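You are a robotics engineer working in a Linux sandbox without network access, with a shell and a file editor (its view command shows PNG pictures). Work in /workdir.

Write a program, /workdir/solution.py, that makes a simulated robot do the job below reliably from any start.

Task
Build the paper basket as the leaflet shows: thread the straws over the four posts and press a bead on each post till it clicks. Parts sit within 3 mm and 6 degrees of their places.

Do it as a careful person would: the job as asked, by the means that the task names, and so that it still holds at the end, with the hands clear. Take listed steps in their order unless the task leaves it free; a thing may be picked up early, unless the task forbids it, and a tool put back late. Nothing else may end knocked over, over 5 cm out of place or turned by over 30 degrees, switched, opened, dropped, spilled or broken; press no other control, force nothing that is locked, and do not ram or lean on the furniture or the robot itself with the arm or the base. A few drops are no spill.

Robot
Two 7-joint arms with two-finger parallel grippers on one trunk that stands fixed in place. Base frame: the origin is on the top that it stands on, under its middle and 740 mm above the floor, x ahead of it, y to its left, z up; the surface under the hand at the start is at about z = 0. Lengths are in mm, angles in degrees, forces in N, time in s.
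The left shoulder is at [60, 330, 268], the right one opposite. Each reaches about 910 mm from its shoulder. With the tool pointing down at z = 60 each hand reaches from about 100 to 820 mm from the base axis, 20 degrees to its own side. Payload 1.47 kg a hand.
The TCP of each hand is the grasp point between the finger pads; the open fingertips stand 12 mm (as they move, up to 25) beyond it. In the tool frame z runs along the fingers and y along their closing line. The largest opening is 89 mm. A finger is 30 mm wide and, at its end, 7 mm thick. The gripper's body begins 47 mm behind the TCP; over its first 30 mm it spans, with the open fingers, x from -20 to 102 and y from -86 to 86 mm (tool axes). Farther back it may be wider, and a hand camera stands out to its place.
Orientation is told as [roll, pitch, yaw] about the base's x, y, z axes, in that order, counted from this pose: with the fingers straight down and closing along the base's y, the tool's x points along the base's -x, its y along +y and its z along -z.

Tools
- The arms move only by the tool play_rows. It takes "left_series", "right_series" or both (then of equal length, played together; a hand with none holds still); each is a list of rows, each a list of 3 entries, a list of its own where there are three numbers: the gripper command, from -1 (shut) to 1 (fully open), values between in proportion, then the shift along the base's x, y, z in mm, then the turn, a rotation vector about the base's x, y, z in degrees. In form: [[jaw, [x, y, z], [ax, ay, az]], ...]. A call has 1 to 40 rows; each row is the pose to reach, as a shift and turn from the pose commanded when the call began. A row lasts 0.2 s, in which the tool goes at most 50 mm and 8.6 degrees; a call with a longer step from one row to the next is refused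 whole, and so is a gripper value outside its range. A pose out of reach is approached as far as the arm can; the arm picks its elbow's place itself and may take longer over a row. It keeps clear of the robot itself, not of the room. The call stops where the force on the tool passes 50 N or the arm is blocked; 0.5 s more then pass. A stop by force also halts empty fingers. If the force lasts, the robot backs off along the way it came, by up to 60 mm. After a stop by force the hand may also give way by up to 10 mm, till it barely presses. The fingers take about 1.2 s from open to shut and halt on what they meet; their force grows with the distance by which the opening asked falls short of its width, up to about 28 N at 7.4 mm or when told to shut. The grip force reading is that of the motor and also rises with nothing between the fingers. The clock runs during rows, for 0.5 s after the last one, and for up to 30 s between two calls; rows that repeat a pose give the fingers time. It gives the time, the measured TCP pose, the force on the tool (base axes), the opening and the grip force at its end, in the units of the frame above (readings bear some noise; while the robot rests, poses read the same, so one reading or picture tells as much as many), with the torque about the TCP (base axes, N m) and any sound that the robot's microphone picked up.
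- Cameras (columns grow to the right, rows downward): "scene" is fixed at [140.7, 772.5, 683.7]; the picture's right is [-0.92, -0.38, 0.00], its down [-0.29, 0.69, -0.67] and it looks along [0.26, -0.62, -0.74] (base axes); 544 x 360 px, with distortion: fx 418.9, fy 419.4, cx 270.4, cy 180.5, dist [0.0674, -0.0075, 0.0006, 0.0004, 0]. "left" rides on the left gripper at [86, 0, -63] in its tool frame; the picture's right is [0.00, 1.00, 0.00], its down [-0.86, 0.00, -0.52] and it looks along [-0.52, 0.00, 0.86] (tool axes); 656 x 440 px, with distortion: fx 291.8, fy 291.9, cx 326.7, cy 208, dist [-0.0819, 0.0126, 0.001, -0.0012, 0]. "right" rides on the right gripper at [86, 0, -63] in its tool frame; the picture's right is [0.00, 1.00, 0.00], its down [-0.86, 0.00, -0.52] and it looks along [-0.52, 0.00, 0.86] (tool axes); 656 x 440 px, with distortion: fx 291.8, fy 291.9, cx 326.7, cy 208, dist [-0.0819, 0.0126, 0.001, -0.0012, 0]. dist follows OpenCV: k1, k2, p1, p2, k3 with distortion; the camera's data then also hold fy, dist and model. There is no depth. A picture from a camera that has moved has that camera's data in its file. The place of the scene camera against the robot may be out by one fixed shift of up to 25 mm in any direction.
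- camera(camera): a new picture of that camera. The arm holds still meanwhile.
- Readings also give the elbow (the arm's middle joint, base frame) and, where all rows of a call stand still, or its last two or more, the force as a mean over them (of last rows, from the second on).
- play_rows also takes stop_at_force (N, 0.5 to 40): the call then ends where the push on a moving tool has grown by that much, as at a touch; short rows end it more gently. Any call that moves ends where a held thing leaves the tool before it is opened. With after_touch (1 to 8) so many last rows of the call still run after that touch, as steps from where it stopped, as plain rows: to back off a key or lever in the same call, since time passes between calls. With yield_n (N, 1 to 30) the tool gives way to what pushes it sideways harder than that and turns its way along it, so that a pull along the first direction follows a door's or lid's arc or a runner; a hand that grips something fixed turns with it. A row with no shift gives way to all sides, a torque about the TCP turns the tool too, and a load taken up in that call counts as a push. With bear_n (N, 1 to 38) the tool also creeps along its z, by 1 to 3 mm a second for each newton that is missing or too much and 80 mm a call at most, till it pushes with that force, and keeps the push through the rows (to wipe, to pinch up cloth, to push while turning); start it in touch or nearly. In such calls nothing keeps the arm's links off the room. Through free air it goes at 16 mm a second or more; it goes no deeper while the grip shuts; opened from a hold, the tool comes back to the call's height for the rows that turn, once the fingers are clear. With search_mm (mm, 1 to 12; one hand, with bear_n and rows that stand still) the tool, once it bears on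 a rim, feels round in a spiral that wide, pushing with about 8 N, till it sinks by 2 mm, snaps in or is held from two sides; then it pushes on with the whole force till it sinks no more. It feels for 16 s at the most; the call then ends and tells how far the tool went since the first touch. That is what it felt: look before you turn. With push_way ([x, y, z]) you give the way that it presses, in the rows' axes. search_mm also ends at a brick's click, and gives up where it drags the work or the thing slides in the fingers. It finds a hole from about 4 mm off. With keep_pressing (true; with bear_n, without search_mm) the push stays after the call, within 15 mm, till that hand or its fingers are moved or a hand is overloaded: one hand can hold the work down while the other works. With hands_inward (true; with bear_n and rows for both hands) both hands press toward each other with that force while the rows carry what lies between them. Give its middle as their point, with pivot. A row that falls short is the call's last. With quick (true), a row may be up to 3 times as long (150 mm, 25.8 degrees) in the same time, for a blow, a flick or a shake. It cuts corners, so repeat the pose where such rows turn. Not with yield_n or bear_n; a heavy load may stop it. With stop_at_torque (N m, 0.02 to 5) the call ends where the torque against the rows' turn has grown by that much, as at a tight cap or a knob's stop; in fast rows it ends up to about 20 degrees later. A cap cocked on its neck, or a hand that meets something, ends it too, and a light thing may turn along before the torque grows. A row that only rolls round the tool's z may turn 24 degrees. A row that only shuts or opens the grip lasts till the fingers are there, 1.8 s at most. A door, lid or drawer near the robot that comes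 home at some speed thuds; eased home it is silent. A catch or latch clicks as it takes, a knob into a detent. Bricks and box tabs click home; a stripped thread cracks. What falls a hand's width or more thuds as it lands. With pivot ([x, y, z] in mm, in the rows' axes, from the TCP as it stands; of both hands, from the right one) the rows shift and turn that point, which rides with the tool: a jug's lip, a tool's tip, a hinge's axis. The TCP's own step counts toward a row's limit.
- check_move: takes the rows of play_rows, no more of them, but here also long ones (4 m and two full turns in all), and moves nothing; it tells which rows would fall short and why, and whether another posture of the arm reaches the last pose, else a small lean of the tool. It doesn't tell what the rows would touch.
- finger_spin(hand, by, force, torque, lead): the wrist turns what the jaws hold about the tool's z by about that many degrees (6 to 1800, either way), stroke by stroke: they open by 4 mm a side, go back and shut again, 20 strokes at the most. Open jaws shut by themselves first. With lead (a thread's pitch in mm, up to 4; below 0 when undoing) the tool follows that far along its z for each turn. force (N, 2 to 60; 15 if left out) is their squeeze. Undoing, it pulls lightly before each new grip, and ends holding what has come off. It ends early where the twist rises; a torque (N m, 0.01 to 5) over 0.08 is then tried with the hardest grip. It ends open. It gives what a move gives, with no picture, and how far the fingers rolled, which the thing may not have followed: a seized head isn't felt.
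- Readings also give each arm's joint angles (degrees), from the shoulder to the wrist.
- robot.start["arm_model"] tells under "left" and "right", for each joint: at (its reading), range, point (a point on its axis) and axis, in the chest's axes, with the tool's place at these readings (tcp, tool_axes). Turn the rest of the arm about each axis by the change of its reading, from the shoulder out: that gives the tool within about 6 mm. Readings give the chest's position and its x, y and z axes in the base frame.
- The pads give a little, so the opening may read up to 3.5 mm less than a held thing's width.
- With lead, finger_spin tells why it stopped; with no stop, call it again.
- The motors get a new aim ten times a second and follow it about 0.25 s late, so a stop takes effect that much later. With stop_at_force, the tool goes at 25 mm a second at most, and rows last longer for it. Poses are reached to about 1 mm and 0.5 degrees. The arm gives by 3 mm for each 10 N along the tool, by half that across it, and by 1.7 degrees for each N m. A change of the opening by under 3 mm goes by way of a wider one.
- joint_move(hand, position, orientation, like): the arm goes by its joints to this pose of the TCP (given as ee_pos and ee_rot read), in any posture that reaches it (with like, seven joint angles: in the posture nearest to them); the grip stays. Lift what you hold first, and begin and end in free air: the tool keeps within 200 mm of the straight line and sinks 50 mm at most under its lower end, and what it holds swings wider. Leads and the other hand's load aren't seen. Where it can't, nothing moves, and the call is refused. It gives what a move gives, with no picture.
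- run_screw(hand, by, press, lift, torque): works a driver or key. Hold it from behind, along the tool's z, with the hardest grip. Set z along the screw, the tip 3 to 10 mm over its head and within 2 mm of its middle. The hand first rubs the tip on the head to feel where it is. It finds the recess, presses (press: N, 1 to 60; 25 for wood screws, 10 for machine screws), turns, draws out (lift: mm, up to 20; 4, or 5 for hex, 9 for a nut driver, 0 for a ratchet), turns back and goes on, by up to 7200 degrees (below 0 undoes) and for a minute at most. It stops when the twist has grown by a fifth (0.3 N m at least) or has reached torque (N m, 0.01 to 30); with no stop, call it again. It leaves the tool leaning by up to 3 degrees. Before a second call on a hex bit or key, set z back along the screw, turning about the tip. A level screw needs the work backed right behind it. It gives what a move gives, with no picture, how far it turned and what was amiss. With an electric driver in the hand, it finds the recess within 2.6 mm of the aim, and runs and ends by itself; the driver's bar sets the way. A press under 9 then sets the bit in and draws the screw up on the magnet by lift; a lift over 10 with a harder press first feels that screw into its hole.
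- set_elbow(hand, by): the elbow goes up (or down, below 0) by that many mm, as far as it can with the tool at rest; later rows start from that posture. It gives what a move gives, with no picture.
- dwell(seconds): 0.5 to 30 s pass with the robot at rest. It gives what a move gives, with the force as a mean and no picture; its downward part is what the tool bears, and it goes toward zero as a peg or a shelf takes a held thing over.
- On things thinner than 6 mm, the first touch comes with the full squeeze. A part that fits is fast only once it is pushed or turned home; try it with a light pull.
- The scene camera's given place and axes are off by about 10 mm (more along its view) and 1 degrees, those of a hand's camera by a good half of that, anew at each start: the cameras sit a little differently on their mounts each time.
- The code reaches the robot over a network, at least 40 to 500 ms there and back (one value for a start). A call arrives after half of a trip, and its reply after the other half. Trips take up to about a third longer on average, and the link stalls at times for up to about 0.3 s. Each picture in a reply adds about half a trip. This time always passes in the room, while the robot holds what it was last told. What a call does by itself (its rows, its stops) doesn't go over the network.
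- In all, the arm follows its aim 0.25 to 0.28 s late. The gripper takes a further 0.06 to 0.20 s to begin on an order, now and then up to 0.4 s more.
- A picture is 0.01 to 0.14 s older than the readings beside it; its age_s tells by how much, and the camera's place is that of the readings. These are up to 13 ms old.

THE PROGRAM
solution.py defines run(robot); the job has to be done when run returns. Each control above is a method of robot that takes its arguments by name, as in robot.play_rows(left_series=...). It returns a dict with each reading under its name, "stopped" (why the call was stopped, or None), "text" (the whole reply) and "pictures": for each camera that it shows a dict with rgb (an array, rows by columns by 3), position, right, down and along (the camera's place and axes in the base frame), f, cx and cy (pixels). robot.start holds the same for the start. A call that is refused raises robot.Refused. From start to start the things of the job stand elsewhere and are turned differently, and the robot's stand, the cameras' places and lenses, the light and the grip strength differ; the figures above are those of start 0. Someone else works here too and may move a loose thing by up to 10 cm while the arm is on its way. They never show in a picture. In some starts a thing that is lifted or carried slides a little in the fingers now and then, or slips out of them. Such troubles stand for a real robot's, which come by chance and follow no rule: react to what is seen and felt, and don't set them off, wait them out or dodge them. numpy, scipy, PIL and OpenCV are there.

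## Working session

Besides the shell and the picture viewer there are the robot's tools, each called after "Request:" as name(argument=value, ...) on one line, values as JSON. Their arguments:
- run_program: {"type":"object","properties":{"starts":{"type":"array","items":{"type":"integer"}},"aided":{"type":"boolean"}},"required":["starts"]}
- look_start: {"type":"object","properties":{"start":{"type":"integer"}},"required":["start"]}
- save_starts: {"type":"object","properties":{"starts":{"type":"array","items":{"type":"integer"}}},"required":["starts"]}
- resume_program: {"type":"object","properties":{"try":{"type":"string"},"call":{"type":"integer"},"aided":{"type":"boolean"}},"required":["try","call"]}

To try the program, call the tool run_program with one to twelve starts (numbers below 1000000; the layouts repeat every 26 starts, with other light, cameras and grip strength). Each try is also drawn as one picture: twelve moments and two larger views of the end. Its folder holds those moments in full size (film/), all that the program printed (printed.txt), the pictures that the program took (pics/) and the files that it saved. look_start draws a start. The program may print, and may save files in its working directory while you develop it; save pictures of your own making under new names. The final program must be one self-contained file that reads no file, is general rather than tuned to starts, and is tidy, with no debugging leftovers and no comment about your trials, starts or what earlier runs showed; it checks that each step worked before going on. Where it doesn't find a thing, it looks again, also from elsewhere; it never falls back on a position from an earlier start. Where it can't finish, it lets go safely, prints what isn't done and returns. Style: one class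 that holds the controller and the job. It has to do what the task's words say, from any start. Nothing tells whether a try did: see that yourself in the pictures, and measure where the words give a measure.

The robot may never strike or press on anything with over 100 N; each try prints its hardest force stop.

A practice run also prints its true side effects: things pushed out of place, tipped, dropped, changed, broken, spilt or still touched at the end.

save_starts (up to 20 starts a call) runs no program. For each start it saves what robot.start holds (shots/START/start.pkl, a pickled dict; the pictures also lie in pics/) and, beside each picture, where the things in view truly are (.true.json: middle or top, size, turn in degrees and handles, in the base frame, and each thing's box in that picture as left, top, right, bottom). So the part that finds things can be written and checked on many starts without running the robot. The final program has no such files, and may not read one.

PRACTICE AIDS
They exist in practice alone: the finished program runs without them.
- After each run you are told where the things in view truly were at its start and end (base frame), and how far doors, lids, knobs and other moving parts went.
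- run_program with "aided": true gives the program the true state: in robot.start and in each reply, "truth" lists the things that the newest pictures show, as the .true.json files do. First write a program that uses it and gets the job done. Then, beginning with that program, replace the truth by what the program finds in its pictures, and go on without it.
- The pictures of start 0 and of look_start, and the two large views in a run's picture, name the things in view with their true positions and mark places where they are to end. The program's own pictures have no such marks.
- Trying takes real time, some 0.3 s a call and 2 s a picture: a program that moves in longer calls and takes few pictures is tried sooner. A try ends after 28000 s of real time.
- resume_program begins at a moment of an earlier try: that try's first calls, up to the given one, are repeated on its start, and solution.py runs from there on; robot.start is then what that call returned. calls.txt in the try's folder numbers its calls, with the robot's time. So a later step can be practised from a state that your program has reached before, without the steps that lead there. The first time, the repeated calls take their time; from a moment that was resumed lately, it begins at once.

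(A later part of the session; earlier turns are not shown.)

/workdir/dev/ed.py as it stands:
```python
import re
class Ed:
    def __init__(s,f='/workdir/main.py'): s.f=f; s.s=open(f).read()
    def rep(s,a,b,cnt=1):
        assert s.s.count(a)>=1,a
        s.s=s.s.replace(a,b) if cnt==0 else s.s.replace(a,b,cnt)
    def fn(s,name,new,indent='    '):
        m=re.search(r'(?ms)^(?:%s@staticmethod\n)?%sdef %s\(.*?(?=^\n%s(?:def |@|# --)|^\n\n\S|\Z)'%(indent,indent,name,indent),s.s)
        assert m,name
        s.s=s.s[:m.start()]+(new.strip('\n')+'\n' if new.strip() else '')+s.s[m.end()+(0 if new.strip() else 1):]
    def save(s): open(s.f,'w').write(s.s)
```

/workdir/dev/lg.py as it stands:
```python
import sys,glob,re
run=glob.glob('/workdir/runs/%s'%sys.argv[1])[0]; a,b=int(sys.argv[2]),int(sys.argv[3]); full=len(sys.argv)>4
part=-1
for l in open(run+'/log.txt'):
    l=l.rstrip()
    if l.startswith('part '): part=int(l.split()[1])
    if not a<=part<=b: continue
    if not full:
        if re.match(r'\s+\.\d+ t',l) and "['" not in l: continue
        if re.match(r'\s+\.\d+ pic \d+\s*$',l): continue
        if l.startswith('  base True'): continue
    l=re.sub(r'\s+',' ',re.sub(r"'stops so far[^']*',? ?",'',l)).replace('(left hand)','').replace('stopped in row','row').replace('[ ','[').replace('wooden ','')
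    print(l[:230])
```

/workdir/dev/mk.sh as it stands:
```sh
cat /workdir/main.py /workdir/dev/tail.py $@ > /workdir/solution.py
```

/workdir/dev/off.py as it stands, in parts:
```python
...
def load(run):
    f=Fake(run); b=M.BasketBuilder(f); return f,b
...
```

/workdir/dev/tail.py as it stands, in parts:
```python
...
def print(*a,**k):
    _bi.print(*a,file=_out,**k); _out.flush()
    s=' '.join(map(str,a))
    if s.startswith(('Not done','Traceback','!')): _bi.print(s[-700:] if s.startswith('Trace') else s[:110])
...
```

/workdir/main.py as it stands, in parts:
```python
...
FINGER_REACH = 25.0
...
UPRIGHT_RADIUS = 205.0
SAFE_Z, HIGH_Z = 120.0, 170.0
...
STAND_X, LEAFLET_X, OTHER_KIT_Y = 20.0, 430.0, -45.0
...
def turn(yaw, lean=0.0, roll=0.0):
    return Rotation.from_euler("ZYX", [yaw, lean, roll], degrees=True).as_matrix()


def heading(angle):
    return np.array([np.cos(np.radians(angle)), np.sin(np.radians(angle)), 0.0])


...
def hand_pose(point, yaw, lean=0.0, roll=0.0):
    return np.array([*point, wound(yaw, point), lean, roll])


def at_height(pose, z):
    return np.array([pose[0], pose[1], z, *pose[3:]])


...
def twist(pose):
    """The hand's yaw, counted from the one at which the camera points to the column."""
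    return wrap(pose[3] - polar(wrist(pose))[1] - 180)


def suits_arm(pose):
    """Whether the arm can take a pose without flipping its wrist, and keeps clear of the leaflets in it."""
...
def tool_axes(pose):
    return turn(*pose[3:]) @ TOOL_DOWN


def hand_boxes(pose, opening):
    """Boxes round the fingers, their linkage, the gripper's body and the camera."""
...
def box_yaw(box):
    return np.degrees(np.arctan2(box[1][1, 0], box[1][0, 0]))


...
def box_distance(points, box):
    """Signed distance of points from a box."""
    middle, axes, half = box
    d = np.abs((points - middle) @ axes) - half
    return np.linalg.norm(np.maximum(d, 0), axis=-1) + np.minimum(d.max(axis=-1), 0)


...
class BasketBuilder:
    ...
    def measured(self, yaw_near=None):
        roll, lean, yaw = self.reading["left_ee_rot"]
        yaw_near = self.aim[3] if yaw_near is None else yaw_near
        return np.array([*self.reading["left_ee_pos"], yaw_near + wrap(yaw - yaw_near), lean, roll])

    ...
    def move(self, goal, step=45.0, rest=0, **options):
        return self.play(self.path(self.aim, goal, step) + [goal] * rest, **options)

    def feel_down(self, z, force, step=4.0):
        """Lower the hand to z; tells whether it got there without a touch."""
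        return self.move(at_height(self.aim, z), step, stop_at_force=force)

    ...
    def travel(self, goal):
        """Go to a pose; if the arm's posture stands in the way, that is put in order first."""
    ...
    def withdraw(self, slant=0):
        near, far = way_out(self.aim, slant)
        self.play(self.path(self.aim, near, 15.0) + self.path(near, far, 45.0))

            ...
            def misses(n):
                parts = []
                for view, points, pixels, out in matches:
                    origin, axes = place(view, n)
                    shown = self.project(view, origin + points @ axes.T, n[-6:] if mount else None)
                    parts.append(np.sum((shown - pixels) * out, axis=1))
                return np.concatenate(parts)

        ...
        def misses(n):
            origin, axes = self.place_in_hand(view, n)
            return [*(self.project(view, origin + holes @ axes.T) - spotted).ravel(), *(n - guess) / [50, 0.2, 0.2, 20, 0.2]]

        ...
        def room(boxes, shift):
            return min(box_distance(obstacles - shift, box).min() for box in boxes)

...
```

```bash
cd /workdir; python3 - <<'EOF'
import json,glob,numpy as np
for f in sorted(glob.glob('shots/*/pics/000_scene.true.json'),key=lambda s:int(s.split('/')[1]))[:26]:
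    t=json.load(open(f)); t=t if isinstance(t,list) else t.get('things',t)
    for x in t:
        if 'leaflet' in x['name']: print(f.split('/')[1],{k:v for k,v in x.items() if k not in('box','name')})
EOF
```

```text
0 {'centre': [565.0, 289.0, 133.0], 'size': [420.0, 193.0, 265.0], 'yaw': -100.0, 'tilt': 0, 'foot_top_z': [0.0, 265.0]}
5 {'centre': [617.0, 171.0, 133.0], 'size': [420.0, 193.0, 265.0], 'yaw': -94.0, 'tilt': 0, 'foot_top_z': [0.0, 265.0]}
9 {'centre': [583.0, 175.0, 133.0], 'size': [420.0, 193.0, 265.0], 'yaw': -81.0, 'tilt': 0, 'foot_top_z': [0.0, 265.0]}
12 {'centre': [574.0, 221.0, 133.0], 'size': [420.0, 193.0, 265.0], 'yaw': -88.0, 'tilt': 0, 'foot_top_z': [0.0, 265.0]}
13 {'centre': [587.0, 183.0, 133.0], 'size': [420.0, 193.0, 265.0], 'yaw': -89.0, 'tilt': 0, 'foot_top_z': [0.0, 265.0]}
17 {'centre': [585.0, 254.0, 133.0], 'size': [420.0, 193.0, 265.0], 'yaw': -98.0, 'tilt': 0, 'foot_top_z': [0.0, 265.0]}
20 {'centre': [560.0, 194.0, 133.0], 'size': [420.0, 193.0, 265.0], 'yaw': -93.0, 'tilt': 0, 'foot_top_z': [0.0, 265.0]}
23 {'centre': [605.0, 232.0, 133.0], 'size': [420.0, 193.0, 265.0], 'yaw': -97.0, 'tilt': 0, 'foot_top_z': [0.0, 265.0]}
25 {'centre': [569.0, 173.0, 133.0], 'size': [420.0, 193.0, 265.0], 'yaw': -81.0, 'tilt': 0, 'foot_top_z': [0.0, 265.0]}
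```

View /workdir/start0/pics/000_scene.png

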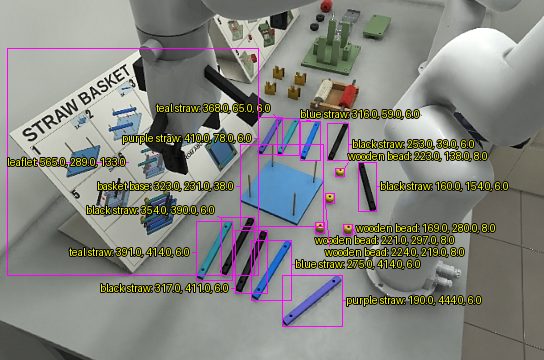

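```bash
cd /workdir/dev; cat > e32.py <<'EOF'
from ed import Ed
e=Ed()
e.rep('''STAND_X, LEAFLET_X, OTHER_KIT_Y = 20.0, 430.0, -45.0
''','''STAND_X, LEAFLET_X, OTHER_KIT_Y = 20.0, 430.0, -45.0
LEAFLET_NORMAL = np.array([-0.81, 0.0, 0.59])
''')
e.rep('''WRIST_LENGTH = 170.0
''','''WRIST_LENGTH = 170.0
CAMERA_CORNER = np.array([104.0, 0.0, -47.0])
''')
e.rep('''    return (radius >= UPRIGHT_RADIUS - 15 * pose[4:].any() and abs(twist(pose)) <= 165 and outward < 0.17
            and place[0] - place[2] < LEAFLET_X - 80)
''','''    gaps = (np.array([place, pose[:3] + tool_axes(pose) @ CAMERA_CORNER]) - [LEAFLET_X, 0, 0]) @ LEAFLET_NORMAL
    return radius >= UPRIGHT_RADIUS - 15 * pose[4:].any() and abs(twist(pose)) <= 165 and outward < 0.17 and all(gaps > [30, 0])
''')
e.rep('((20, -18, -110), (104, 18, -47))','((20, -18, -110), CAMERA_CORNER + [0, 18, 0])')
e.rep('''                         + max(0, abs(twist(pose)) - 125) / 3 + abs(pose[3] - self.aim[3]) / 90
                         + 25 * sum(np.abs(pose - other).max() < 7 for other in self.missed))
''','''                         + max(0, abs(twist(pose)) - 125) / 3 + abs(pose[3] - self.aim[3]) / 90 + 25 * self.misses(pose))
''')
e.rep('''    def grips(self, kind, part):''','''    def misses(self, pose):
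        """How often a pose was tried in vain for the present step."""
        return sum(np.abs(pose - other).max() < 7 for other in self.missed)

    def grips(self, kind, part):''')
e.rep('''(self.measured() - way.pose)[:3]) < 4 else 0.0''','''(self.measured() - way.pose)[:3]) < 7 else 0.0''')
e.rep('''                         + min(20, room([part], shift)) + min(0, room([part], shift / 3)) + (lag - abs(aside)) / 4)
''','''                         + min(20, room([part], shift)) + min(0, room([part], shift / 3))
                         + (lag - abs(aside)) / 4 - 25 * self.misses(pose))
''')
e.rep('''        if pose is not None:
            self.opening = 0.0
''','''        if pose is not None:
            self.missed.append(pose)
            self.opening = 0.0
''')
e.save()
EOF
python3 e32.py; cd ..; python3 -c "import main"; sh dev/mk.sh dev/x5.py
```

```text
(no output)
```

Request:
run_program(starts=[46,48,49,50], aided=true)

```text
start 46: the program ran to its end; ended at 1715 s after 757 calls; force stops 0; side effects: none; picture: runs/023_start46/film.png
truly, at the start (base frame, mm): basket base middle [339.0, 229.0, 38.0], turned -79.0 degrees; blue straw middle [311.0, 72.0, 6.0], turned -86.0 degrees; blue straw middle [178.0, 292.0, 6.0], turned -80.0 degrees; black straw middle [364.0, 422.0, 6.0], turned -87.0 degrees; black straw middle [178.0, 36.0, 6.0], turned -69.0 degrees; purple straw middle [258.0, 394.0, 6.0], turned -89.0 degrees; purple straw middle [402.0, 46.0, 6.0], turned -95.0 degrees; black straw middle [251.0, 65.0, 6.0], turned -100.0 degrees; black straw middle [295.0, 424.0, 6.0], turned -83.0 degrees; teal straw middle [405.0, 411.0, 6.0], turned -88.0 degrees; teal straw middle [354.0, 69.0, 6.0], turned -83.0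 degrees; wooden bead middle [224.0, 340.0, 8.0], turned 13.0 degrees; wooden bead middle [229.0, 267.0, 8.0], turned -6.0 degrees; wooden bead middle [232.0, 205.0, 8.0], turned 1.0 degrees; wooden bead middle [206.0, 153.0, 8.0], turned 2.0 degrees; bearing block middle [473.0, -85.0, 14.0], turned -83.0 degrees
truly, at the end (base frame, mm): basket base middle [333.0, 214.0, 38.0], turned -96.0 degrees; blue straw middle [382.0, 209.0, 14.0], turned -97.0 degrees; blue straw middle [283.0, 220.0, 14.0], turned 83.0 degrees; black straw middle [338.0, 263.0, 25.0], turned 174.0 degrees; black straw middle [328.0, 165.0, 25.0], turned -6.0 degrees; purple straw middle [284.0, 220.0, 36.0], turned -96.0 degrees; purple straw middle [382.0, 209.0, 36.0], turned -96.0 degrees; black straw middle [327.0, 165.0, 47.0], turned -6.0 degrees; black straw middle [339.0, 264.0, 47.0], turned -7.0 degrees; teal straw middle [284.0, 220.0, 58.0], turned -96.0 degrees; teal straw middle [382.0, 208.0, 58.0], turned -96.0 degrees; wooden bead middle [277.0, 170.0, 71.0], turned -168.0 degrees; wooden bead middle [289.0, 270.0, 71.0], turned 84.0 degrees; wooden bead middle [388.0, 258.0, 71.0], turned -95.0 degrees; wooden bead middle [377.0, 159.0, 71.0], turned -141.0 degrees; leaflet middle [563.0, 194.0, 133.0], turned -93.0 degrees
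! part 1: DROP [353.5 157.3]
! part 1: dropped
! RAKE blue [355.6 156.9   4.7]
! part 1: the fingers missed a blue part
! RAKE blue [373.4 165.1   4.8]
! part 1: the fingers missed a blue part
! RAKE blue [373.7 164.7   4.3]
! RAKE blue [374.2 164.5   4.5]
! part 3: DROP [387.9  49.5]
! part 3: dropped
! RAKE black [388.2  47.1   5.5]
! part 3: the fingers missed a black part
! part 6: DROP [402.9 250.5]
! part 6: dropped
! RAKE black [403.5 247.4   5.5]
! part 6: the fingers missed a black part
! part 10: DROP [293.7 256. ]
! part 10: dropped
! RAKE bead [290.7 240.9  12.9]
! part 10: the fingers missed a bead part
! RAKE bead [297.7 235.8  13.9]
! part 10: the fingers missed a bead part
! part 10: a bead part does not show in its place
! part 12: DROP [360.3 179.1]
! part 12: dropped
! RAKE bead [361.3 183.2  11.4]
! part 12: the fingers missed a bead part

start 48: the program ran to its end; ended at 2101 s after 965 calls; force stops 0; side effects: none; picture: runs/023_start48/film.png
truly, at the start (base frame, mm): basket base middle [385.0, 232.0, 38.0], turned -84.0 degrees; blue straw middle [313.0, 34.0, 6.0], turned -93.0 degrees; blue straw middle [261.0, 454.0, 6.0], turned -89.0 degrees; black straw middle [367.0, 415.0, 6.0], turned -99.0 degrees; black straw middle [143.0, 166.0, 6.0], turned -78.0 degrees; purple straw middle [177.0, 397.0, 6.0], turned -59.0 degrees; purple straw middle [422.0, 64.0, 6.0], turned -97.0 degrees; black straw middle [231.0, 81.0, 6.0], turned -115.0 degrees; black straw middle [313.0, 437.0, 6.0], turned -105.0 degrees; teal straw middle [428.0, 403.0, 6.0], turned -98.0 degrees; teal straw middle [372.0, 35.0, 6.0], turned -91.0 degrees; wooden bead middle [263.0, 292.0, 8.0], turned -19.0 degrees; wooden bead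 middle [257.0, 349.0, 8.0], turned -18.0 degrees; wooden bead middle [218.0, 272.0, 8.0], turned -9.0 degrees; wooden bead middle [201.0, 229.0, 8.0], turned -10.0 degrees; leaflet middle [588.0, 196.0, 133.0], turned -95.0 degrees
truly, at the end (base frame, mm): basket base middle [458.0, 257.0, 38.0], turned -85.0 degrees; blue straw middle [508.0, 261.0, 14.0], turned -86.0 degrees; blue straw middle [409.0, 253.0, 14.0], turned 95.0 degrees; black straw middle [455.0, 306.0, 25.0], turned 5.0 degrees; black straw middle [454.0, 306.0, 47.0], turned 5.0 degrees; purple straw middle [409.0, 254.0, 36.0], turned -85.0 degrees; purple straw middle [508.0, 261.0, 36.0], turned -85.0 degrees; black straw middle [462.0, 207.0, 25.0], turned 4.0 degrees; black straw middle [535.0, 261.0, 6.0], turned -85.0 degrees; teal straw middle [428.0, 403.0, 6.0], turned -98.0 degrees; teal straw middle [372.0, 35.0, 6.0], turned -91.0 degrees; wooden bead middle [263.0, 292.0, 8.0], turned -19.0 degrees; wooden bead middle [257.0, 349.0, 8.0], turned -18.0 degrees; wooden bead middle [218.0, 272.0, 8.0], turned -9.0 degrees; wooden bead middle [201.0, 229.0, 8.0], turned -10.0 degrees; drive roller middle [272.0, -120.0, 21.0], turned 180.0 degrees
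! part 1: DROP [392.3 158.3]
! part 1: dropped
! RAKE blue [393.6 157.6   3.8]
! part 1: the fingers missed a blue part
! RAKE blue [414.8 160.3   5. ]
! part 1: the fingers missed a blue part
! RAKE blue [451.5 160.3   4.1]
! RAKE blue [451.9 159.4   3.3]
! RAKE blue [475.3 157.3   5.5]
! part 3: DROP [406.3  65. ]
! part 3: dropped
! RAKE black [406.6  64.3   5.5]
! part 3: the fingers missed a black part
! part 6: DROP [534.  262.7]
! part 6: dropped
! part 6: a black part lies out of reach
! part 6: a black part lies out of reach
! part 7: a black part lies out of reach
! part 7: a black part lies out of reach
! part 7: a black part lies out of reach
Not done: a black part lies out of reach. Still to be mounted: black, teal, teal, bead, bead, bead, bead.

start 49: the program ran to its end; ended at 1298 s after 577 calls; force stops 0; side effects: none; picture: runs/023_start49/film.png
truly, at the start (base frame, mm): basket base middle [356.0, 241.0, 38.0], turned -104.0 degrees; blue straw middle [318.0, 57.0, 6.0], turned -86.0 degrees; blue straw middle [163.0, 394.0, 6.0], turned -92.0 degrees; black straw middle [364.0, 430.0, 6.0], turned -91.0 degrees; black straw middle [168.0, 102.0, 6.0], turned -103.0 degrees; purple straw middle [234.0, 395.0, 6.0], turned -125.0 degrees; purple straw middle [409.0, 66.0, 6.0], turned -95.0 degrees; black straw middle [247.0, 78.0, 6.0], turned -104.0 degrees; black straw middle [316.0, 419.0, 6.0], turned -86.0 degrees; teal straw middle [430.0, 453.0, 6.0], turned -119.0 degrees; teal straw middle [361.0, 64.0, 6.0], turned -94.0 degrees; wooden bead middle [173.0, 233.0, 8.0], turned 13.0 degrees; wooden bead middle [247.0, 275.0, 8.0], turned 13.0 degrees; wooden bead middle [226.0, 205.0, 8.0], turned -11.0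 degrees; wooden bead middle [184.0, 290.0, 8.0], turned 32.0 degrees; bearing block middle [408.0, -90.0, 14.0], turned -96.0 degrees
truly, at the end (base frame, mm): basket base middle [454.0, 240.0, 38.0], turned -65.0 degrees; blue straw middle [499.0, 262.0, 14.0], turned -65.0 degrees; blue straw middle [493.0, 136.0, 6.0], turned -11.0 degrees; black straw middle [364.0, 430.0, 6.0], turned -91.0 degrees; black straw middle [168.0, 102.0, 6.0], turned -103.0 degrees; purple straw middle [234.0, 395.0, 6.0], turned -125.0 degrees; purple straw middle [409.0, 66.0, 6.0], turned -95.0 degrees; black straw middle [247.0, 78.0, 6.0], turned -104.0 degrees; black straw middle [316.0, 419.0, 6.0], turned -86.0 degrees; teal straw middle [430.0, 453.0, 6.0], turned -119.0 degrees; teal straw middle [361.0, 64.0, 6.0], turned -94.0 degrees; wooden bead middle [173.0, 233.0, 8.0], turned 13.0 degrees; wooden bead middle [247.0, 275.0, 8.0], turned 13.0 degrees; wooden bead middle [226.0, 205.0, 8.0], turned -11.0 degrees; wooden bead middle [184.0, 290.0, 8.0], turned 32.0 degrees; drive roller middle [272.0, -120.0, 21.0], turned 180.0 degrees
! part 0: the fingers missed a blue part
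! part 1: DROP [337.9 170.7]
! part 1: dropped
! RAKE blue [339.7 170.9   6.1]
! part 1: the fingers missed a blue part
! RAKE blue [391.1 157.3   5.5]
! part 1: the fingers missed a blue part
! part 1: a blue part lies out of reach
! part 1: a blue part lies out of reach
! RAKE blue [445.3 145.    5.5]
! part 1: a blue part lies out of reach
Not done: a blue part lies out of reach. Still to be mounted: blue, black, black, purple, purple, black, black

start 50: the program ran to its end; ended at 1646 s after 719 calls; force stops 0; side effects: none; picture: runs/023_start50/film.png
truly, at the start (base frame, mm): basket base middle [335.0, 232.0, 38.0], turned -80.0 degrees; blue straw middle [330.0, 70.0, 6.0], turned -90.0 degrees; blue straw middle [185.0, 344.0, 6.0], turned -94.0 degrees; black straw middle [362.0, 412.0, 6.0], turned -86.0 degrees; black straw middle [118.0, 157.0, 6.0], turned -121.0 degrees; purple straw middle [238.0, 477.0, 6.0], turned -99.0 degrees; purple straw middle [412.0, 61.0, 6.0], turned -88.0 degrees; black straw middle [275.0, 49.0, 6.0], turned -69.0 degrees; black straw middle [282.0, 430.0, 6.0], turned -89.0 degrees; teal straw middle [421.0, 456.0, 6.0], turned -111.0 degrees; teal straw middle [364.0, 68.0, 6.0], turned -91.0 degrees; wooden bead middle [229.0, 330.0, 8.0], turned -10.0 degrees; wooden bead middle [271.0, 337.0, 8.0], turned -13.0 degrees; wooden bead middle [218.0, 234.0, 8.0], turned -21.0 degrees; wooden bead middle [211.0, 157.0, 8.0], turned 18.0 degrees; bearing block middle [473.0, -85.0, 14.0], turned -83.0 degrees
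truly, at the end (base frame, mm): basket base middle [337.0, 281.0, 38.0], turned -55.0 degrees; blue straw middle [379.0, 309.0, 14.0], turned -56.0 degrees; blue straw middle [297.0, 253.0, 14.0], turned 125.0 degrees; black straw middle [310.0, 321.0, 25.0], turned -145.0 degrees; black straw middle [366.0, 239.0, 47.0], turned 34.0 degrees; purple straw middle [297.0, 252.0, 36.0], turned 125.0 degrees; purple straw middle [379.0, 308.0, 36.0], turned -56.0 degrees; black straw middle [366.0, 240.0, 25.0], turned 34.0 degrees; black straw middle [310.0, 322.0, 47.0], turned -146.0 degrees; teal straw middle [379.0, 308.0, 58.0], turned 124.0 degrees; teal straw middle [296.0, 253.0, 58.0], turned -55.0 degrees; wooden bead middle [325.0, 211.0, 71.0], turned -146.0 degrees; wooden bead middle [350.0, 350.0, 71.0], turned 169.0 degrees; wooden bead middle [268.0, 293.0, 71.0], turned -100.0 degrees; wooden bead middle [407.0, 268.0, 71.0], turned 153.0 degrees; leaflet middle [584.0, 251.0, 133.0], turned -92.0 degrees
! part 1: DROP [347.4 159.1]
! part 1: dropped
! RAKE blue [347.6 158.9   5.1]
! part 1: the fingers missed a blue part
! RAKE blue [291.6 151.4   5.5]
! part 1: the fingers missed a blue part
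! RAKE blue [348.5 160.1   5.5]
! part 3: DROP [397.   62.5]
! part 3: dropped
! RAKE black [397.4  59.1   5.5]
! part 3: the fingers missed a black part
! part 6: DROP [428.2 273.5]
! part 6: dropped
! RAKE black [428.4 272.1   1.3]
! part 6: the fingers missed a black part
! part 10: DROP [342.3 327.2]
! part 10: dropped
! part 10: a part slipped out of the fingers
! part 12: DROP [343.6 327. ]
! part 12: dropped
! part 12: a bead part does not show in its place
```

```bash
cd /workdir; python3 dev/lg.py 023_start49 1 1 f | grep -v "pic [0-9]*$" | sed -n '/DROP/,$p' | grep -B2 -A13 "^ take" | cut -c1-200 | sed -n '1,40p'
```

```text
 stray (array([339.7, 170.9, 6.1]), np.float64(165.9), np.float64(0.6))
 .87 t197 [339.4, 169.9, 169.8] [0.2, 0.0, 166.1] Fz 0.1 op 26.2
 take blue [339.7 170.9 6.1] 165.9 grip [339.7 170.9 27.6 -194.1 0. 0. ] shift 0 op 26.0 slant 0 cost 49.1
 .88 t204 [339.8, 169.5, 33.0] [0.2, 0.0, 166.0] Fz 0.8 op 26.2 force=4 ['row 14 : touch']
 .89 t206 [340.3, 169.3, 35.4] [0.2, 0.0, 166.0] Fz 9.0 op 0.0
 .90 t208 [340.0, 169.4, 35.4] [0.2, 0.0, 166.0] Fz -0.7 op 25.8
 .91 t210 [340.3, 169.3, 121.4] [0.2, 0.2, 166.0] Fz 0.0 op 25.8
! RAKE blue [339.7 170.9 6.1]
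 .92 t215 [256.0, 184.9, 119.7] [-0.1, -0.1, -13.8] Fz -0.8 op 0.3
 .93 t219 [256.0, 184.1, 41.2] [-0.1, -0.1, -13.8] Fz 0.2 op 0.3 force=3
 .94 t222 [256.2, 185.2, 30.8] [-0.1, -0.1, -13.8] Fz -0.3 op 0.3 force=2
 .95 t227 [313.8, 170.5, 31.9] [-0.1, -0.1, -13.7] Fz -0.4 op 0.3 force=8
 .96 t228 [315.0, 169.7, 120.8] [-0.1, 0.0, -13.8] Fz -0.1 op 0.3
! part 1: the fingers missed a blue part
 .97 t230 [313.2, 171.5, 170.6] [-0.1, 0.0, -13.8] Fz -0.4 op 26.3
 .98 t237 [356.0, 242.3, 189.7] [0.2, 15.2, -106.4] Fz -0.1 op 26.3
--
 .115 t274 [368.0, 162.0, 119.4] [-0.1, 0.2, 166.4] Fz -0.3 op 20.8
 base True [385.2 245.2 -96.3] 301/306
 take blue [391.1 157.3 5.5] 166.4 grip [366.8 163.2 27. -193.6 0. 0. ] shift 25 op 21.0 slant 0 cost 86.3
 .117 t280 [367.0, 163.5, 33.0] [-0.2, 0.2, 166.4] Fz 0.4 op 20.8 force=4 ['row 10 : touch']
 .118 t282 [367.3, 163.4, 35.3] [0.0, 0.1, 166.5] Fz 5.9 op 0.0
 .119 t284 [367.0, 163.4, 35.3] [-0.1, 0.2, 166.5] Fz 0.6 op 20.9
 .120 t286 [366.0, 162.9, 119.1] [-0.1, 0.4, 166.5] Fz 0.1 op 20.9
! RAKE blue [391.1 157.3 5.5]
 .121 t292 [306.7, 169.5, 119.7] [0.1, -0.1, -13.6] Fz -1.2 op 0.0
 .122 t296 [307.6, 168.6, 41.6] [0.1, -0.1, -13.5] Fz 0.0 op 0.0 force=3
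 .123 t299 [308.0, 168.7, 30.4] [0.1, -0.2, -13.5] Fz 0.0 op 0.0 force=2
 .124 t304 [365.1, 154.8, 31.1] [0.1, -0.2, -13.5] Fz -0.1 op 0.0 force=8
 .125 t305 [367.4, 154.5, 119.7] [0.0, -0.4, -13.5] Fz 1.0 op 0.0
! part 1: the fingers missed a blue part
 .126 t306 [365.6, 154.5, 170.2] [0.1, -0.2, -13.6] Fz 0.1 op 20.8
 .127 t314 [384.9, 246.8, 189.9] [0.2, 14.8, -104.5] Fz 1.0 op 20.8
--
 .304 t704 [396.0, 155.2, 120.5] [-0.3, 0.0, -12.1] Fz 0.0 op 26.2
 base True [421.2 242.5 -80.3] 268/273
 take blue [445.3 145. 5.5] 167.4 grip [396.5 155.9 27. -372.6 0. 0. ] shift -50 op 26.0 slant 0 cost 116.2
 .306 t709 [396.1, 156.8, 32.9] [-0.2, 0.1, -12.5] Fz 1.4 op 26.2 force=4 ['row 10 : touch']
 .307 t711 [396.5, 156.4, 35.3] [-0.2, 0.0, -12.5] Fz 5.8 op 0.1
 .308 t713 [396.3, 156.5, 35.3] [-0.2, 0.1, -12.5] Fz -0.2 op 26.1
```

```bash
cd /workdir/dev; cat > e33.py <<'EOF'
from ed import Ed
e=Ed()
e.rep('''(self.measured() - way.pose)[:3]) < 7 else 0.0''','''(self.measured() - way.pose)[:3]) < 4 else 0.0''')
e.rep('''            yaws, lags, distance = self.base[2] + np.arange(0, 360, 45), (28, 0, -8), 25
        else:
            yaws, lags, distance = box_yaw(part) + np.array([0, 180]), (half[0] + 20,), 60
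        best = (-np.inf, None, None)
        for yaw, lag, aside, flip in product(yaws, lags, (0, -8, 8), (0, 180)):
''','''            pushes = product(self.base[2] + np.arange(0, 360, 45), (28, 0, -8), (0, -8, 8), [0])
        else:
            pushes = [(box_yaw(part) + end, half[0] + 19, 4.5 * side, 36 * side) for end, side in product((0, 180), (-1, 1))]
        best = (-np.inf, None, None)
        for (yaw, lag, aside, veer), flip in product(pushes, (0, 180)):
''')
e.rep('shift = distance * heading(yaw)','shift = 30 * heading(yaw + veer)')
e.rep('''"""Push a part that the fingers cannot get round into the open; a bead in a corner is drawn under their shut tips."""''',
'''"""Push a part that the fingers cannot get round into the open, with the fingers shut.

        A straw is pushed aslant at one end, so that this end swings out; a bead in a corner is drawn under their tips.
        """''')
e.save()
EOF
python3 e33.py; cd ..; python3 -c "import main"; sh dev/mk.sh dev/x5.py
```

```text
(no output)
```

Request:
run_program(starts=[46,48,49,50], aided=true)

```text
start 46: the program ran to its end; ended at 1454 s after 618 calls; force stops 0; side effects: none; picture: runs/024_start46/film.png
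truly, at the start (base frame, mm): basket base middle [339.0, 229.0, 38.0], turned -79.0 degrees; blue straw middle [311.0, 72.0, 6.0], turned -86.0 degrees; blue straw middle [178.0, 292.0, 6.0], turned -80.0 degrees; black straw middle [364.0, 422.0, 6.0], turned -87.0 degrees; black straw middle [178.0, 36.0, 6.0], turned -69.0 degrees; purple straw middle [258.0, 394.0, 6.0], turned -89.0 degrees; purple straw middle [402.0, 46.0, 6.0], turned -95.0 degrees; black straw middle [251.0, 65.0, 6.0], turned -100.0 degrees; black straw middle [295.0, 424.0, 6.0], turned -83.0 degrees; teal straw middle [405.0, 411.0, 6.0], turned -88.0 degrees; teal straw middle [354.0, 69.0, 6.0], turned -83.0 degrees; wooden bead middle [224.0, 340.0, 8.0], turned 13.0 degrees; wooden bead middle [229.0, 267.0, 8.0], turned -6.0 degrees; wooden bead middle [232.0, 205.0, 8.0], turned 1.0 degrees; wooden bead middle [206.0, 153.0, 8.0], turned 2.0 degrees; bearing block middle [473.0, -85.0, 14.0], turned -83.0 degrees
truly, at the end (base frame, mm): basket base middle [311.0, 187.0, 38.0], turned -97.0 degrees; blue straw middle [360.0, 181.0, 14.0], turned -97.0 degrees; blue straw middle [308.0, 112.0, 6.0], turned -5.0 degrees; black straw middle [364.0, 422.0, 6.0], turned -87.0 degrees; black straw middle [178.0, 36.0, 6.0], turned -69.0 degrees; purple straw middle [258.0, 394.0, 6.0], turned -89.0 degrees; purple straw middle [383.0, 25.0, 6.0], turned -94.0 degrees; black straw middle [255.0, 45.0, 6.0], turned -110.0 degrees; black straw middle [295.0, 424.0, 6.0], turned -83.0 degrees; teal straw middle [405.0, 411.0, 6.0], turned -88.0 degrees; teal straw middle [349.0, 39.0, 6.0], turned -75.0 degrees; wooden bead middle [224.0, 340.0, 8.0], turned 13.0 degrees; wooden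 bead middle [227.0, 268.0, 8.0], turned -8.0 degrees; wooden bead middle [219.0, 209.0, 8.0], turned -8.0 degrees; wooden bead middle [206.0, 153.0, 8.0], turned 2.0 degrees; leaflet middle [560.0, 194.0, 133.0], turned -93.0 degrees
! part 1: DROP [354. 157.]
! part 1: dropped
! RAKE blue [356.4 156.6   4.4]
! part 1: the fingers missed a blue part
! RAKE blue [347.6 153.9   5. ]
! part 1: the fingers missed a blue part
! RAKE blue [361.2 155.1   4.3]
! RAKE blue [349.3 148.5   5.5]
! RAKE blue [340.9 145.9   5.3]
! RAKE blue [353.  146.7   3.8]
! RAKE blue [335.7 140.5   5.8]
! RAKE blue [324.2 138.3   4.8]
! RAKE blue [335.9 137.6   3.5]
! RAKE blue [316.8 134.9   6.5]
! RAKE blue [307.4 134.5   5.9]
! RAKE blue [319.6 132.8   4.6]
! RAKE blue [305.7 128.1   6. ]
! RAKE blue [318.  125.8   3.8]
! RAKE blue [306.3 125.1   5.9]
! RAKE blue [298.9 124.9   4.2]
! RAKE blue [307.4 119.2   6.5]
! RAKE blue [301.8 119.3   4.8]
! RAKE blue [293.4 120.8   6.2]
! RAKE blue [304.4 117.7   4.9]
! RAKE blue [293.6 117.7   4. ]
! RAKE blue [305.7 111.8   6. ]
! RAKE blue [315.1 110.5   6. ]
! RAKE blue [315.  111.1   6.5]
! part 1: the fingers missed a blue part
Not done: the fingers missed a blue part. Still to be mounted: blue, black, black, purple, purple, black, blac

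start 48: the program ran to its end; ended at 1248 s after 572 calls; force stops 0; side effects: none; picture: runs/024_start48/film.png
truly, at the start (base frame, mm): basket base middle [385.0, 232.0, 38.0], turned -84.0 degrees; blue straw middle [313.0, 34.0, 6.0], turned -93.0 degrees; blue straw middle [261.0, 454.0, 6.0], turned -89.0 degrees; black straw middle [367.0, 415.0, 6.0], turned -99.0 degrees; black straw middle [143.0, 166.0, 6.0], turned -78.0 degrees; purple straw middle [177.0, 397.0, 6.0], turned -59.0 degrees; purple straw middle [422.0, 64.0, 6.0], turned -97.0 degrees; black straw middle [231.0, 81.0, 6.0], turned -115.0 degrees; black straw middle [313.0, 437.0, 6.0], turned -105.0 degrees; teal straw middle [428.0, 403.0, 6.0], turned -98.0 degrees; teal straw middle [372.0, 35.0, 6.0], turned -91.0 degrees; wooden bead middle [263.0, 292.0, 8.0], turned -19.0 degrees; wooden bead middle [257.0, 349.0, 8.0], turned -18.0 degrees; wooden bead middle [218.0, 272.0, 8.0], turned -9.0 degrees; wooden bead middle [201.0, 229.0, 8.0], turned -10.0 degrees; leaflet middle [588.0, 196.0, 133.0], turned -95.0 degrees
truly, at the end (base frame, mm): basket base middle [413.0, 224.0, 38.0], turned -74.0 degrees; blue straw middle [462.0, 238.0, 14.0], turned -74.0 degrees; blue straw middle [444.0, 156.0, 6.0], turned 15.0 degrees; black straw middle [367.0, 415.0, 6.0], turned -99.0 degrees; black straw middle [143.0, 166.0, 6.0], turned -78.0 degrees; purple straw middle [177.0, 397.0, 6.0], turned -59.0 degrees; purple straw middle [442.0, -1.0, 6.0], turned -98.0 degrees; black straw middle [231.0, 81.0, 6.0], turned -115.0 degrees; black straw middle [313.0, 437.0, 6.0], turned -105.0 degrees; teal straw middle [428.0, 403.0, 6.0], turned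 -98.0 degrees; teal straw middle [372.0, 35.0, 6.0], turned -91.0 degrees; wooden bead middle [263.0, 292.0, 8.0], turned -19.0 degrees; wooden bead middle [257.0, 349.0, 8.0], turned -18.0 degrees; wooden bead middle [218.0, 272.0, 8.0], turned -9.0 degrees; wooden bead middle [201.0, 229.0, 8.0], turned -10.0 degrees; drive roller middle [272.0, -120.0, 21.0], turned 180.0 degrees
! part 1: DROP [391.9 158.7]
! part 1: dropped
! RAKE blue [393.2 158.7   5.8]
! part 1: the fingers missed a blue part
! RAKE blue [393.1 158.5   5.4]
! part 1: the fingers missed a blue part
! RAKE blue [405.2 158.7   4. ]
! RAKE blue [405.1 158.5   4. ]
! RAKE blue [405.1 158.7   4.5]
! RAKE blue [417.2 156.6   5.8]
! RAKE blue [416.6 156.5   5.5]
! RAKE blue [417.6 156.8   5.6]
! RAKE blue [416.9 156.6   5.6]
! RAKE blue [417.4 156.6   5.7]
! RAKE blue [417.6 156.6   5.6]
! RAKE blue [417.4 156.6   5.4]
! RAKE blue [430.2 156.9   4.8]
! RAKE blue [430.3 157.2   5.6]
! RAKE blue [431.4 156.7   6.1]
! RAKE blue [431.2 156.6   5.5]
! RAKE blue [431.4 156.4   5.3]
! RAKE blue [431.1 156.8   6. ]
! RAKE blue [431.3 156.6   5.8]
! RAKE blue [443.8 156.4   5.9]
! RAKE blue [443.9 156.7   5.8]
! RAKE blue [444.1 156.6   5.7]
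! RAKE blue [443.4 156.3   5.4]
! RAKE blue [443.9 156.4   5.3]
! part 1: the fingers missed a blue part
Not done: the fingers missed a blue part. Still to be mounted: blue, black, black, purple, purple, black, blac

start 49: the program ran to its end; ended at 1426 s after 597 calls; force stops 0; side effects: none; picture: runs/024_start49/film.png
truly, at the start (base frame, mm): basket base middle [356.0, 241.0, 38.0], turned -104.0 degrees; blue straw middle [318.0, 57.0, 6.0], turned -86.0 degrees; blue straw middle [163.0, 394.0, 6.0], turned -92.0 degrees; black straw middle [364.0, 430.0, 6.0], turned -91.0 degrees; black straw middle [168.0, 102.0, 6.0], turned -103.0 degrees; purple straw middle [234.0, 395.0, 6.0], turned -125.0 degrees; purple straw middle [409.0, 66.0, 6.0], turned -95.0 degrees; black straw middle [247.0, 78.0, 6.0], turned -104.0 degrees; black straw middle [316.0, 419.0, 6.0], turned -86.0 degrees; teal straw middle [430.0, 453.0, 6.0], turned -119.0 degrees; teal straw middle [361.0, 64.0, 6.0], turned -94.0 degrees; wooden bead middle [173.0, 233.0, 8.0], turned 13.0 degrees; wooden bead middle [247.0, 275.0, 8.0], turned 13.0 degrees; wooden bead middle [226.0, 205.0, 8.0], turned -11.0 degrees; wooden bead middle [184.0, 290.0, 8.0], turned 32.0 degrees; bearing block middle [408.0, -90.0, 14.0], turned -96.0 degrees
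truly, at the end (base frame, mm): basket base middle [413.0, 192.0, 38.0], turned -87.0 degrees; blue straw middle [464.0, 195.0, 14.0], turned -86.0 degrees; blue straw middle [430.0, 121.0, 6.0], turned 3.0 degrees; black straw middle [364.0, 430.0, 6.0], turned -91.0 degrees; black straw middle [168.0, 102.0, 6.0], turned -103.0 degrees; purple straw middle [234.0, 395.0, 6.0], turned -125.0 degrees; purple straw middle [405.0, 48.0, 6.0], turned -93.0 degrees; black straw middle [247.0, 71.0, 6.0], turned -105.0 degrees; black straw middle [316.0, 419.0, 6.0], turned -86.0 degrees; teal straw middle [430.0, 453.0, 6.0], turned -119.0 degrees; teal straw middle [365.0, 46.0, 6.0], turned -100.0 degrees; wooden bead middle [173.0, 233.0, 8.0], turned 13.0 degrees; wooden bead middle [247.0, 275.0, 8.0], turned 13.0 degrees; wooden bead middle [226.0, 205.0, 8.0], turned -11.0 degrees; wooden bead middle [184.0, 290.0, 8.0], turned 32.0 degrees; leaflet middle [612.0, 232.0, 133.0], turned -96.0 degrees
! part 1: DROP [338.9 169.1]
! part 1: dropped
! RAKE blue [339.6 168.6   4.8]
! part 1: the fingers missed a blue part
! RAKE blue [349.8 165.4   4.9]
! part 1: the fingers missed a blue part
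! RAKE blue [336.  166.1   5.7]
! RAKE blue [347.4 161.2   4.6]
! RAKE blue [359.1 155.7   5.8]
! RAKE blue [344.  155.2   4.3]
! RAKE blue [357.4 151.7   4.3]
! RAKE blue [369.9 148.5   5.7]
! RAKE blue [358.  148.3   4.9]
! RAKE blue [371.1 144.    5.8]
! RAKE blue [384.6 141.8   4.6]
! RAKE blue [372.8 139.    5.8]
! RAKE blue [359.8 137.8   5.2]
! RAKE blue [372.1 134.6   4. ]
! RAKE blue [382.  131.2   6.2]
! RAKE blue [393.6 130.1   4.5]
! RAKE blue [401.7 130.3   4.5]
! RAKE blue [398.8 129.8   4.4]
! RAKE blue [407.9 130.9   6.1]
! RAKE blue [408.3 130.6   5.3]
! RAKE blue [407.9 130.8   5.3]
! RAKE blue [408.  130.6   5.2]
! RAKE blue [429.6 120.5   6. ]
! RAKE blue [429.8 120.7   5.9]
! part 1: the fingers missed a blue part
Not done: the fingers missed a blue part. Still to be mounted: blue, black, black, purple, purple, black, blac

start 50: the program ran to its end; ended at 1651 s after 683 calls; force stops 0; side effects: none; picture: runs/024_start50/film.png
truly, at the start (base frame, mm): basket base middle [335.0, 232.0, 38.0], turned -80.0 degrees; blue straw middle [330.0, 70.0, 6.0], turned -90.0 degrees; blue straw middle [185.0, 344.0, 6.0], turned -94.0 degrees; black straw middle [362.0, 412.0, 6.0], turned -86.0 degrees; black straw middle [118.0, 157.0, 6.0], turned -121.0 degrees; purple straw middle [238.0, 477.0, 6.0], turned -99.0 degrees; purple straw middle [412.0, 61.0, 6.0], turned -88.0 degrees; black straw middle [275.0, 49.0, 6.0], turned -69.0 degrees; black straw middle [282.0, 430.0, 6.0], turned -89.0 degrees; teal straw middle [421.0, 456.0, 6.0], turned -111.0 degrees; teal straw middle [364.0, 68.0, 6.0], turned -91.0 degrees; wooden bead middle [229.0, 330.0, 8.0], turned -10.0 degrees; wooden bead middle [271.0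, 337.0, 8.0], turned -13.0 degrees; wooden bead middle [218.0, 234.0, 8.0], turned -21.0 degrees; wooden bead middle [211.0, 157.0, 8.0], turned 18.0 degrees; bearing block middle [473.0, -85.0, 14.0], turned -83.0 degrees
truly, at the end (base frame, mm): basket base middle [382.0, 235.0, 38.0], turned -60.0 degrees; blue straw middle [425.0, 261.0, 14.0], turned -59.0 degrees; blue straw middle [432.0, 174.0, 6.0], turned 29.0 degrees; black straw middle [362.0, 412.0, 6.0], turned -86.0 degrees; black straw middle [118.0, 157.0, 6.0], turned -121.0 degrees; purple straw middle [413.0, 61.0, 6.0], turned -89.0 degrees; black straw middle [275.0, 49.0, 6.0], turned -69.0 degrees; black straw middle [282.0, 430.0, 6.0], turned -89.0 degrees; teal straw middle [421.0, 456.0, 6.0], turned -111.0 degrees; teal straw middle [379.0, 64.0, 6.0], turned -108.0 degrees; wooden bead middle [229.0, 330.0, 8.0], turned -10.0 degrees; wooden bead middle [271.0, 337.0, 8.0], turned -13.0 degrees; wooden bead middle [218.0, 234.0, 8.0], turned -21.0 degrees; wooden bead middle [211.0, 157.0, 8.0], turned 18.0 degrees; leaflet middle [592.0, 251.0, 133.0], turned -91.0 degrees; drive roller middle [272.0, -120.0, 21.0], turned 180.0 degrees
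! part 1: the fingers missed a blue part
! part 1: DROP [348.  159.4]
! part 1: dropped
! RAKE blue [349.6 160.4   5.7]
! part 1: the fingers missed a blue part
! RAKE blue [333.2 153.1   3.9]
! RAKE blue [349.3 154.3   3. ]
! RAKE blue [360.  155.5   3.4]
! RAKE blue [372.3 157.9   3.9]
! RAKE blue [362.8 154.6   5.5]
! RAKE blue [354.6 152.    5.5]
! RAKE blue [365.2 154.    5.5]
! RAKE blue [379.6 156.9   5.5]
! RAKE blue [369.1 153.    5.5]
! RAKE blue [379.8 154.8   5.5]
! RAKE blue [393.  158.5   5.5]
! RAKE blue [393.3 158.5   5.5]
! RAKE blue [393.4 158.5   5.5]
! RAKE blue [406.2 162.4   5.5]
! RAKE blue [405.6 162.3   5.5]
! RAKE blue [406.2 162.3   5.5]
! RAKE blue [406.4 162.4   5.5]
! RAKE blue [419.5 166.8   5.5]
! RAKE blue [419.5 166.8   5.5]
! RAKE blue [419.7 166.7   5.5]
! RAKE blue [419.3 166.7   5.5]
! RAKE blue [433.4 174.9   5.5]
! part 1: the fingers missed a blue part
Not done: the fingers missed a blue part. Still to be mounted: blue, black, black, purple, purple, black, blac
```

```bash
cd /workdir/dev; cat > e34.py <<'EOF'
from ed import Ed
e=Ed()
e.fn('shove','''
    def pushes(self, kind, part):
        """Ways to push a part with the shut fingers: the hand's first pose, its shift and a cost.

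        A straw is pushed aslant at one end, so that this end swings out; a bead in a corner is drawn under the tips.
        """
        middle, _, half = part
        if kind == "bead":
            for yaw, lag, aside, flip in product(self.base[2] + np.arange(0, 360, 45), (28, 0, -8), (0, -8, 8), (0, 180)):
                start = middle + turn(yaw) @ [-lag, aside, FINGER_REACH]
                yield hand_pose(start, yaw + flip), 30 * heading(yaw), (abs(aside) - lag) / 4
        else:
            for yaw, side, quarter in product(box_yaw(part) + np.array([0, 180]), (-1, 1), range(0, 360, 90)):
                lag, aside = (11, 12.5) if quarter % 180 else (19, 4.5)
                start = middle + turn(yaw) @ [-half[0] - lag, side * aside, FINGER_REACH]
                yield hand_pose(start, yaw + quarter), 30 * heading(yaw + 36 * side), 0

    def shove(self, kind, part):
        """Push a part that the fingers cannot get round into the open."""
        middle, _, half = part
        obstacles = self.obstacles(part)
        obstacles = obstacles[obstacles[:, 2] > middle[2]]

        def room(boxes, shift):
            return min(box_distance(obstacles - shift, box).min() for box in boxes)

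        choices = []
        for pose, shift, cost in self.pushes(kind, part):
            for_hand = min(room(hand_boxes(pose, 0), share * shift) for share in (0, 0.3, 0.6, 1))
            for_part = min(20, room([part], shift)) + min(0, room([part], shift / 3))
            if suits_arm(pose) and for_hand > -1.5:
                choices.append((cost + 25 * self.misses(pose) - 10 * min(2, for_hand) - for_part, pose, shift))
        if not choices:
            return
        _, pose, shift = min(choices, key=lambda choice: choice[0])
        self.missed.append(pose)
        self.opening = 0.0
        self.travel(at_height(pose, SAFE_Z))
        if self.feel_down(pose[2] + 2 * half[2], 3, 8.0) and not self.feel_down(pose[2], 2, 1.5):
            self.move(at_height(self.aim, self.aim[2] - 1))
        if self.aim[2] < pose[2] + 2 * half[2]:
            self.move(self.aim + [*shift, 0, 0, 0], 3.0, stop_at_force=8)
        self.withdraw()
        self.opening = self.way.opening
''')
e.save()
EOF
python3 e34.py; cd ..; python3 -c "import main"; sh dev/mk.sh dev/x5.py
```

```text
(no output)
```

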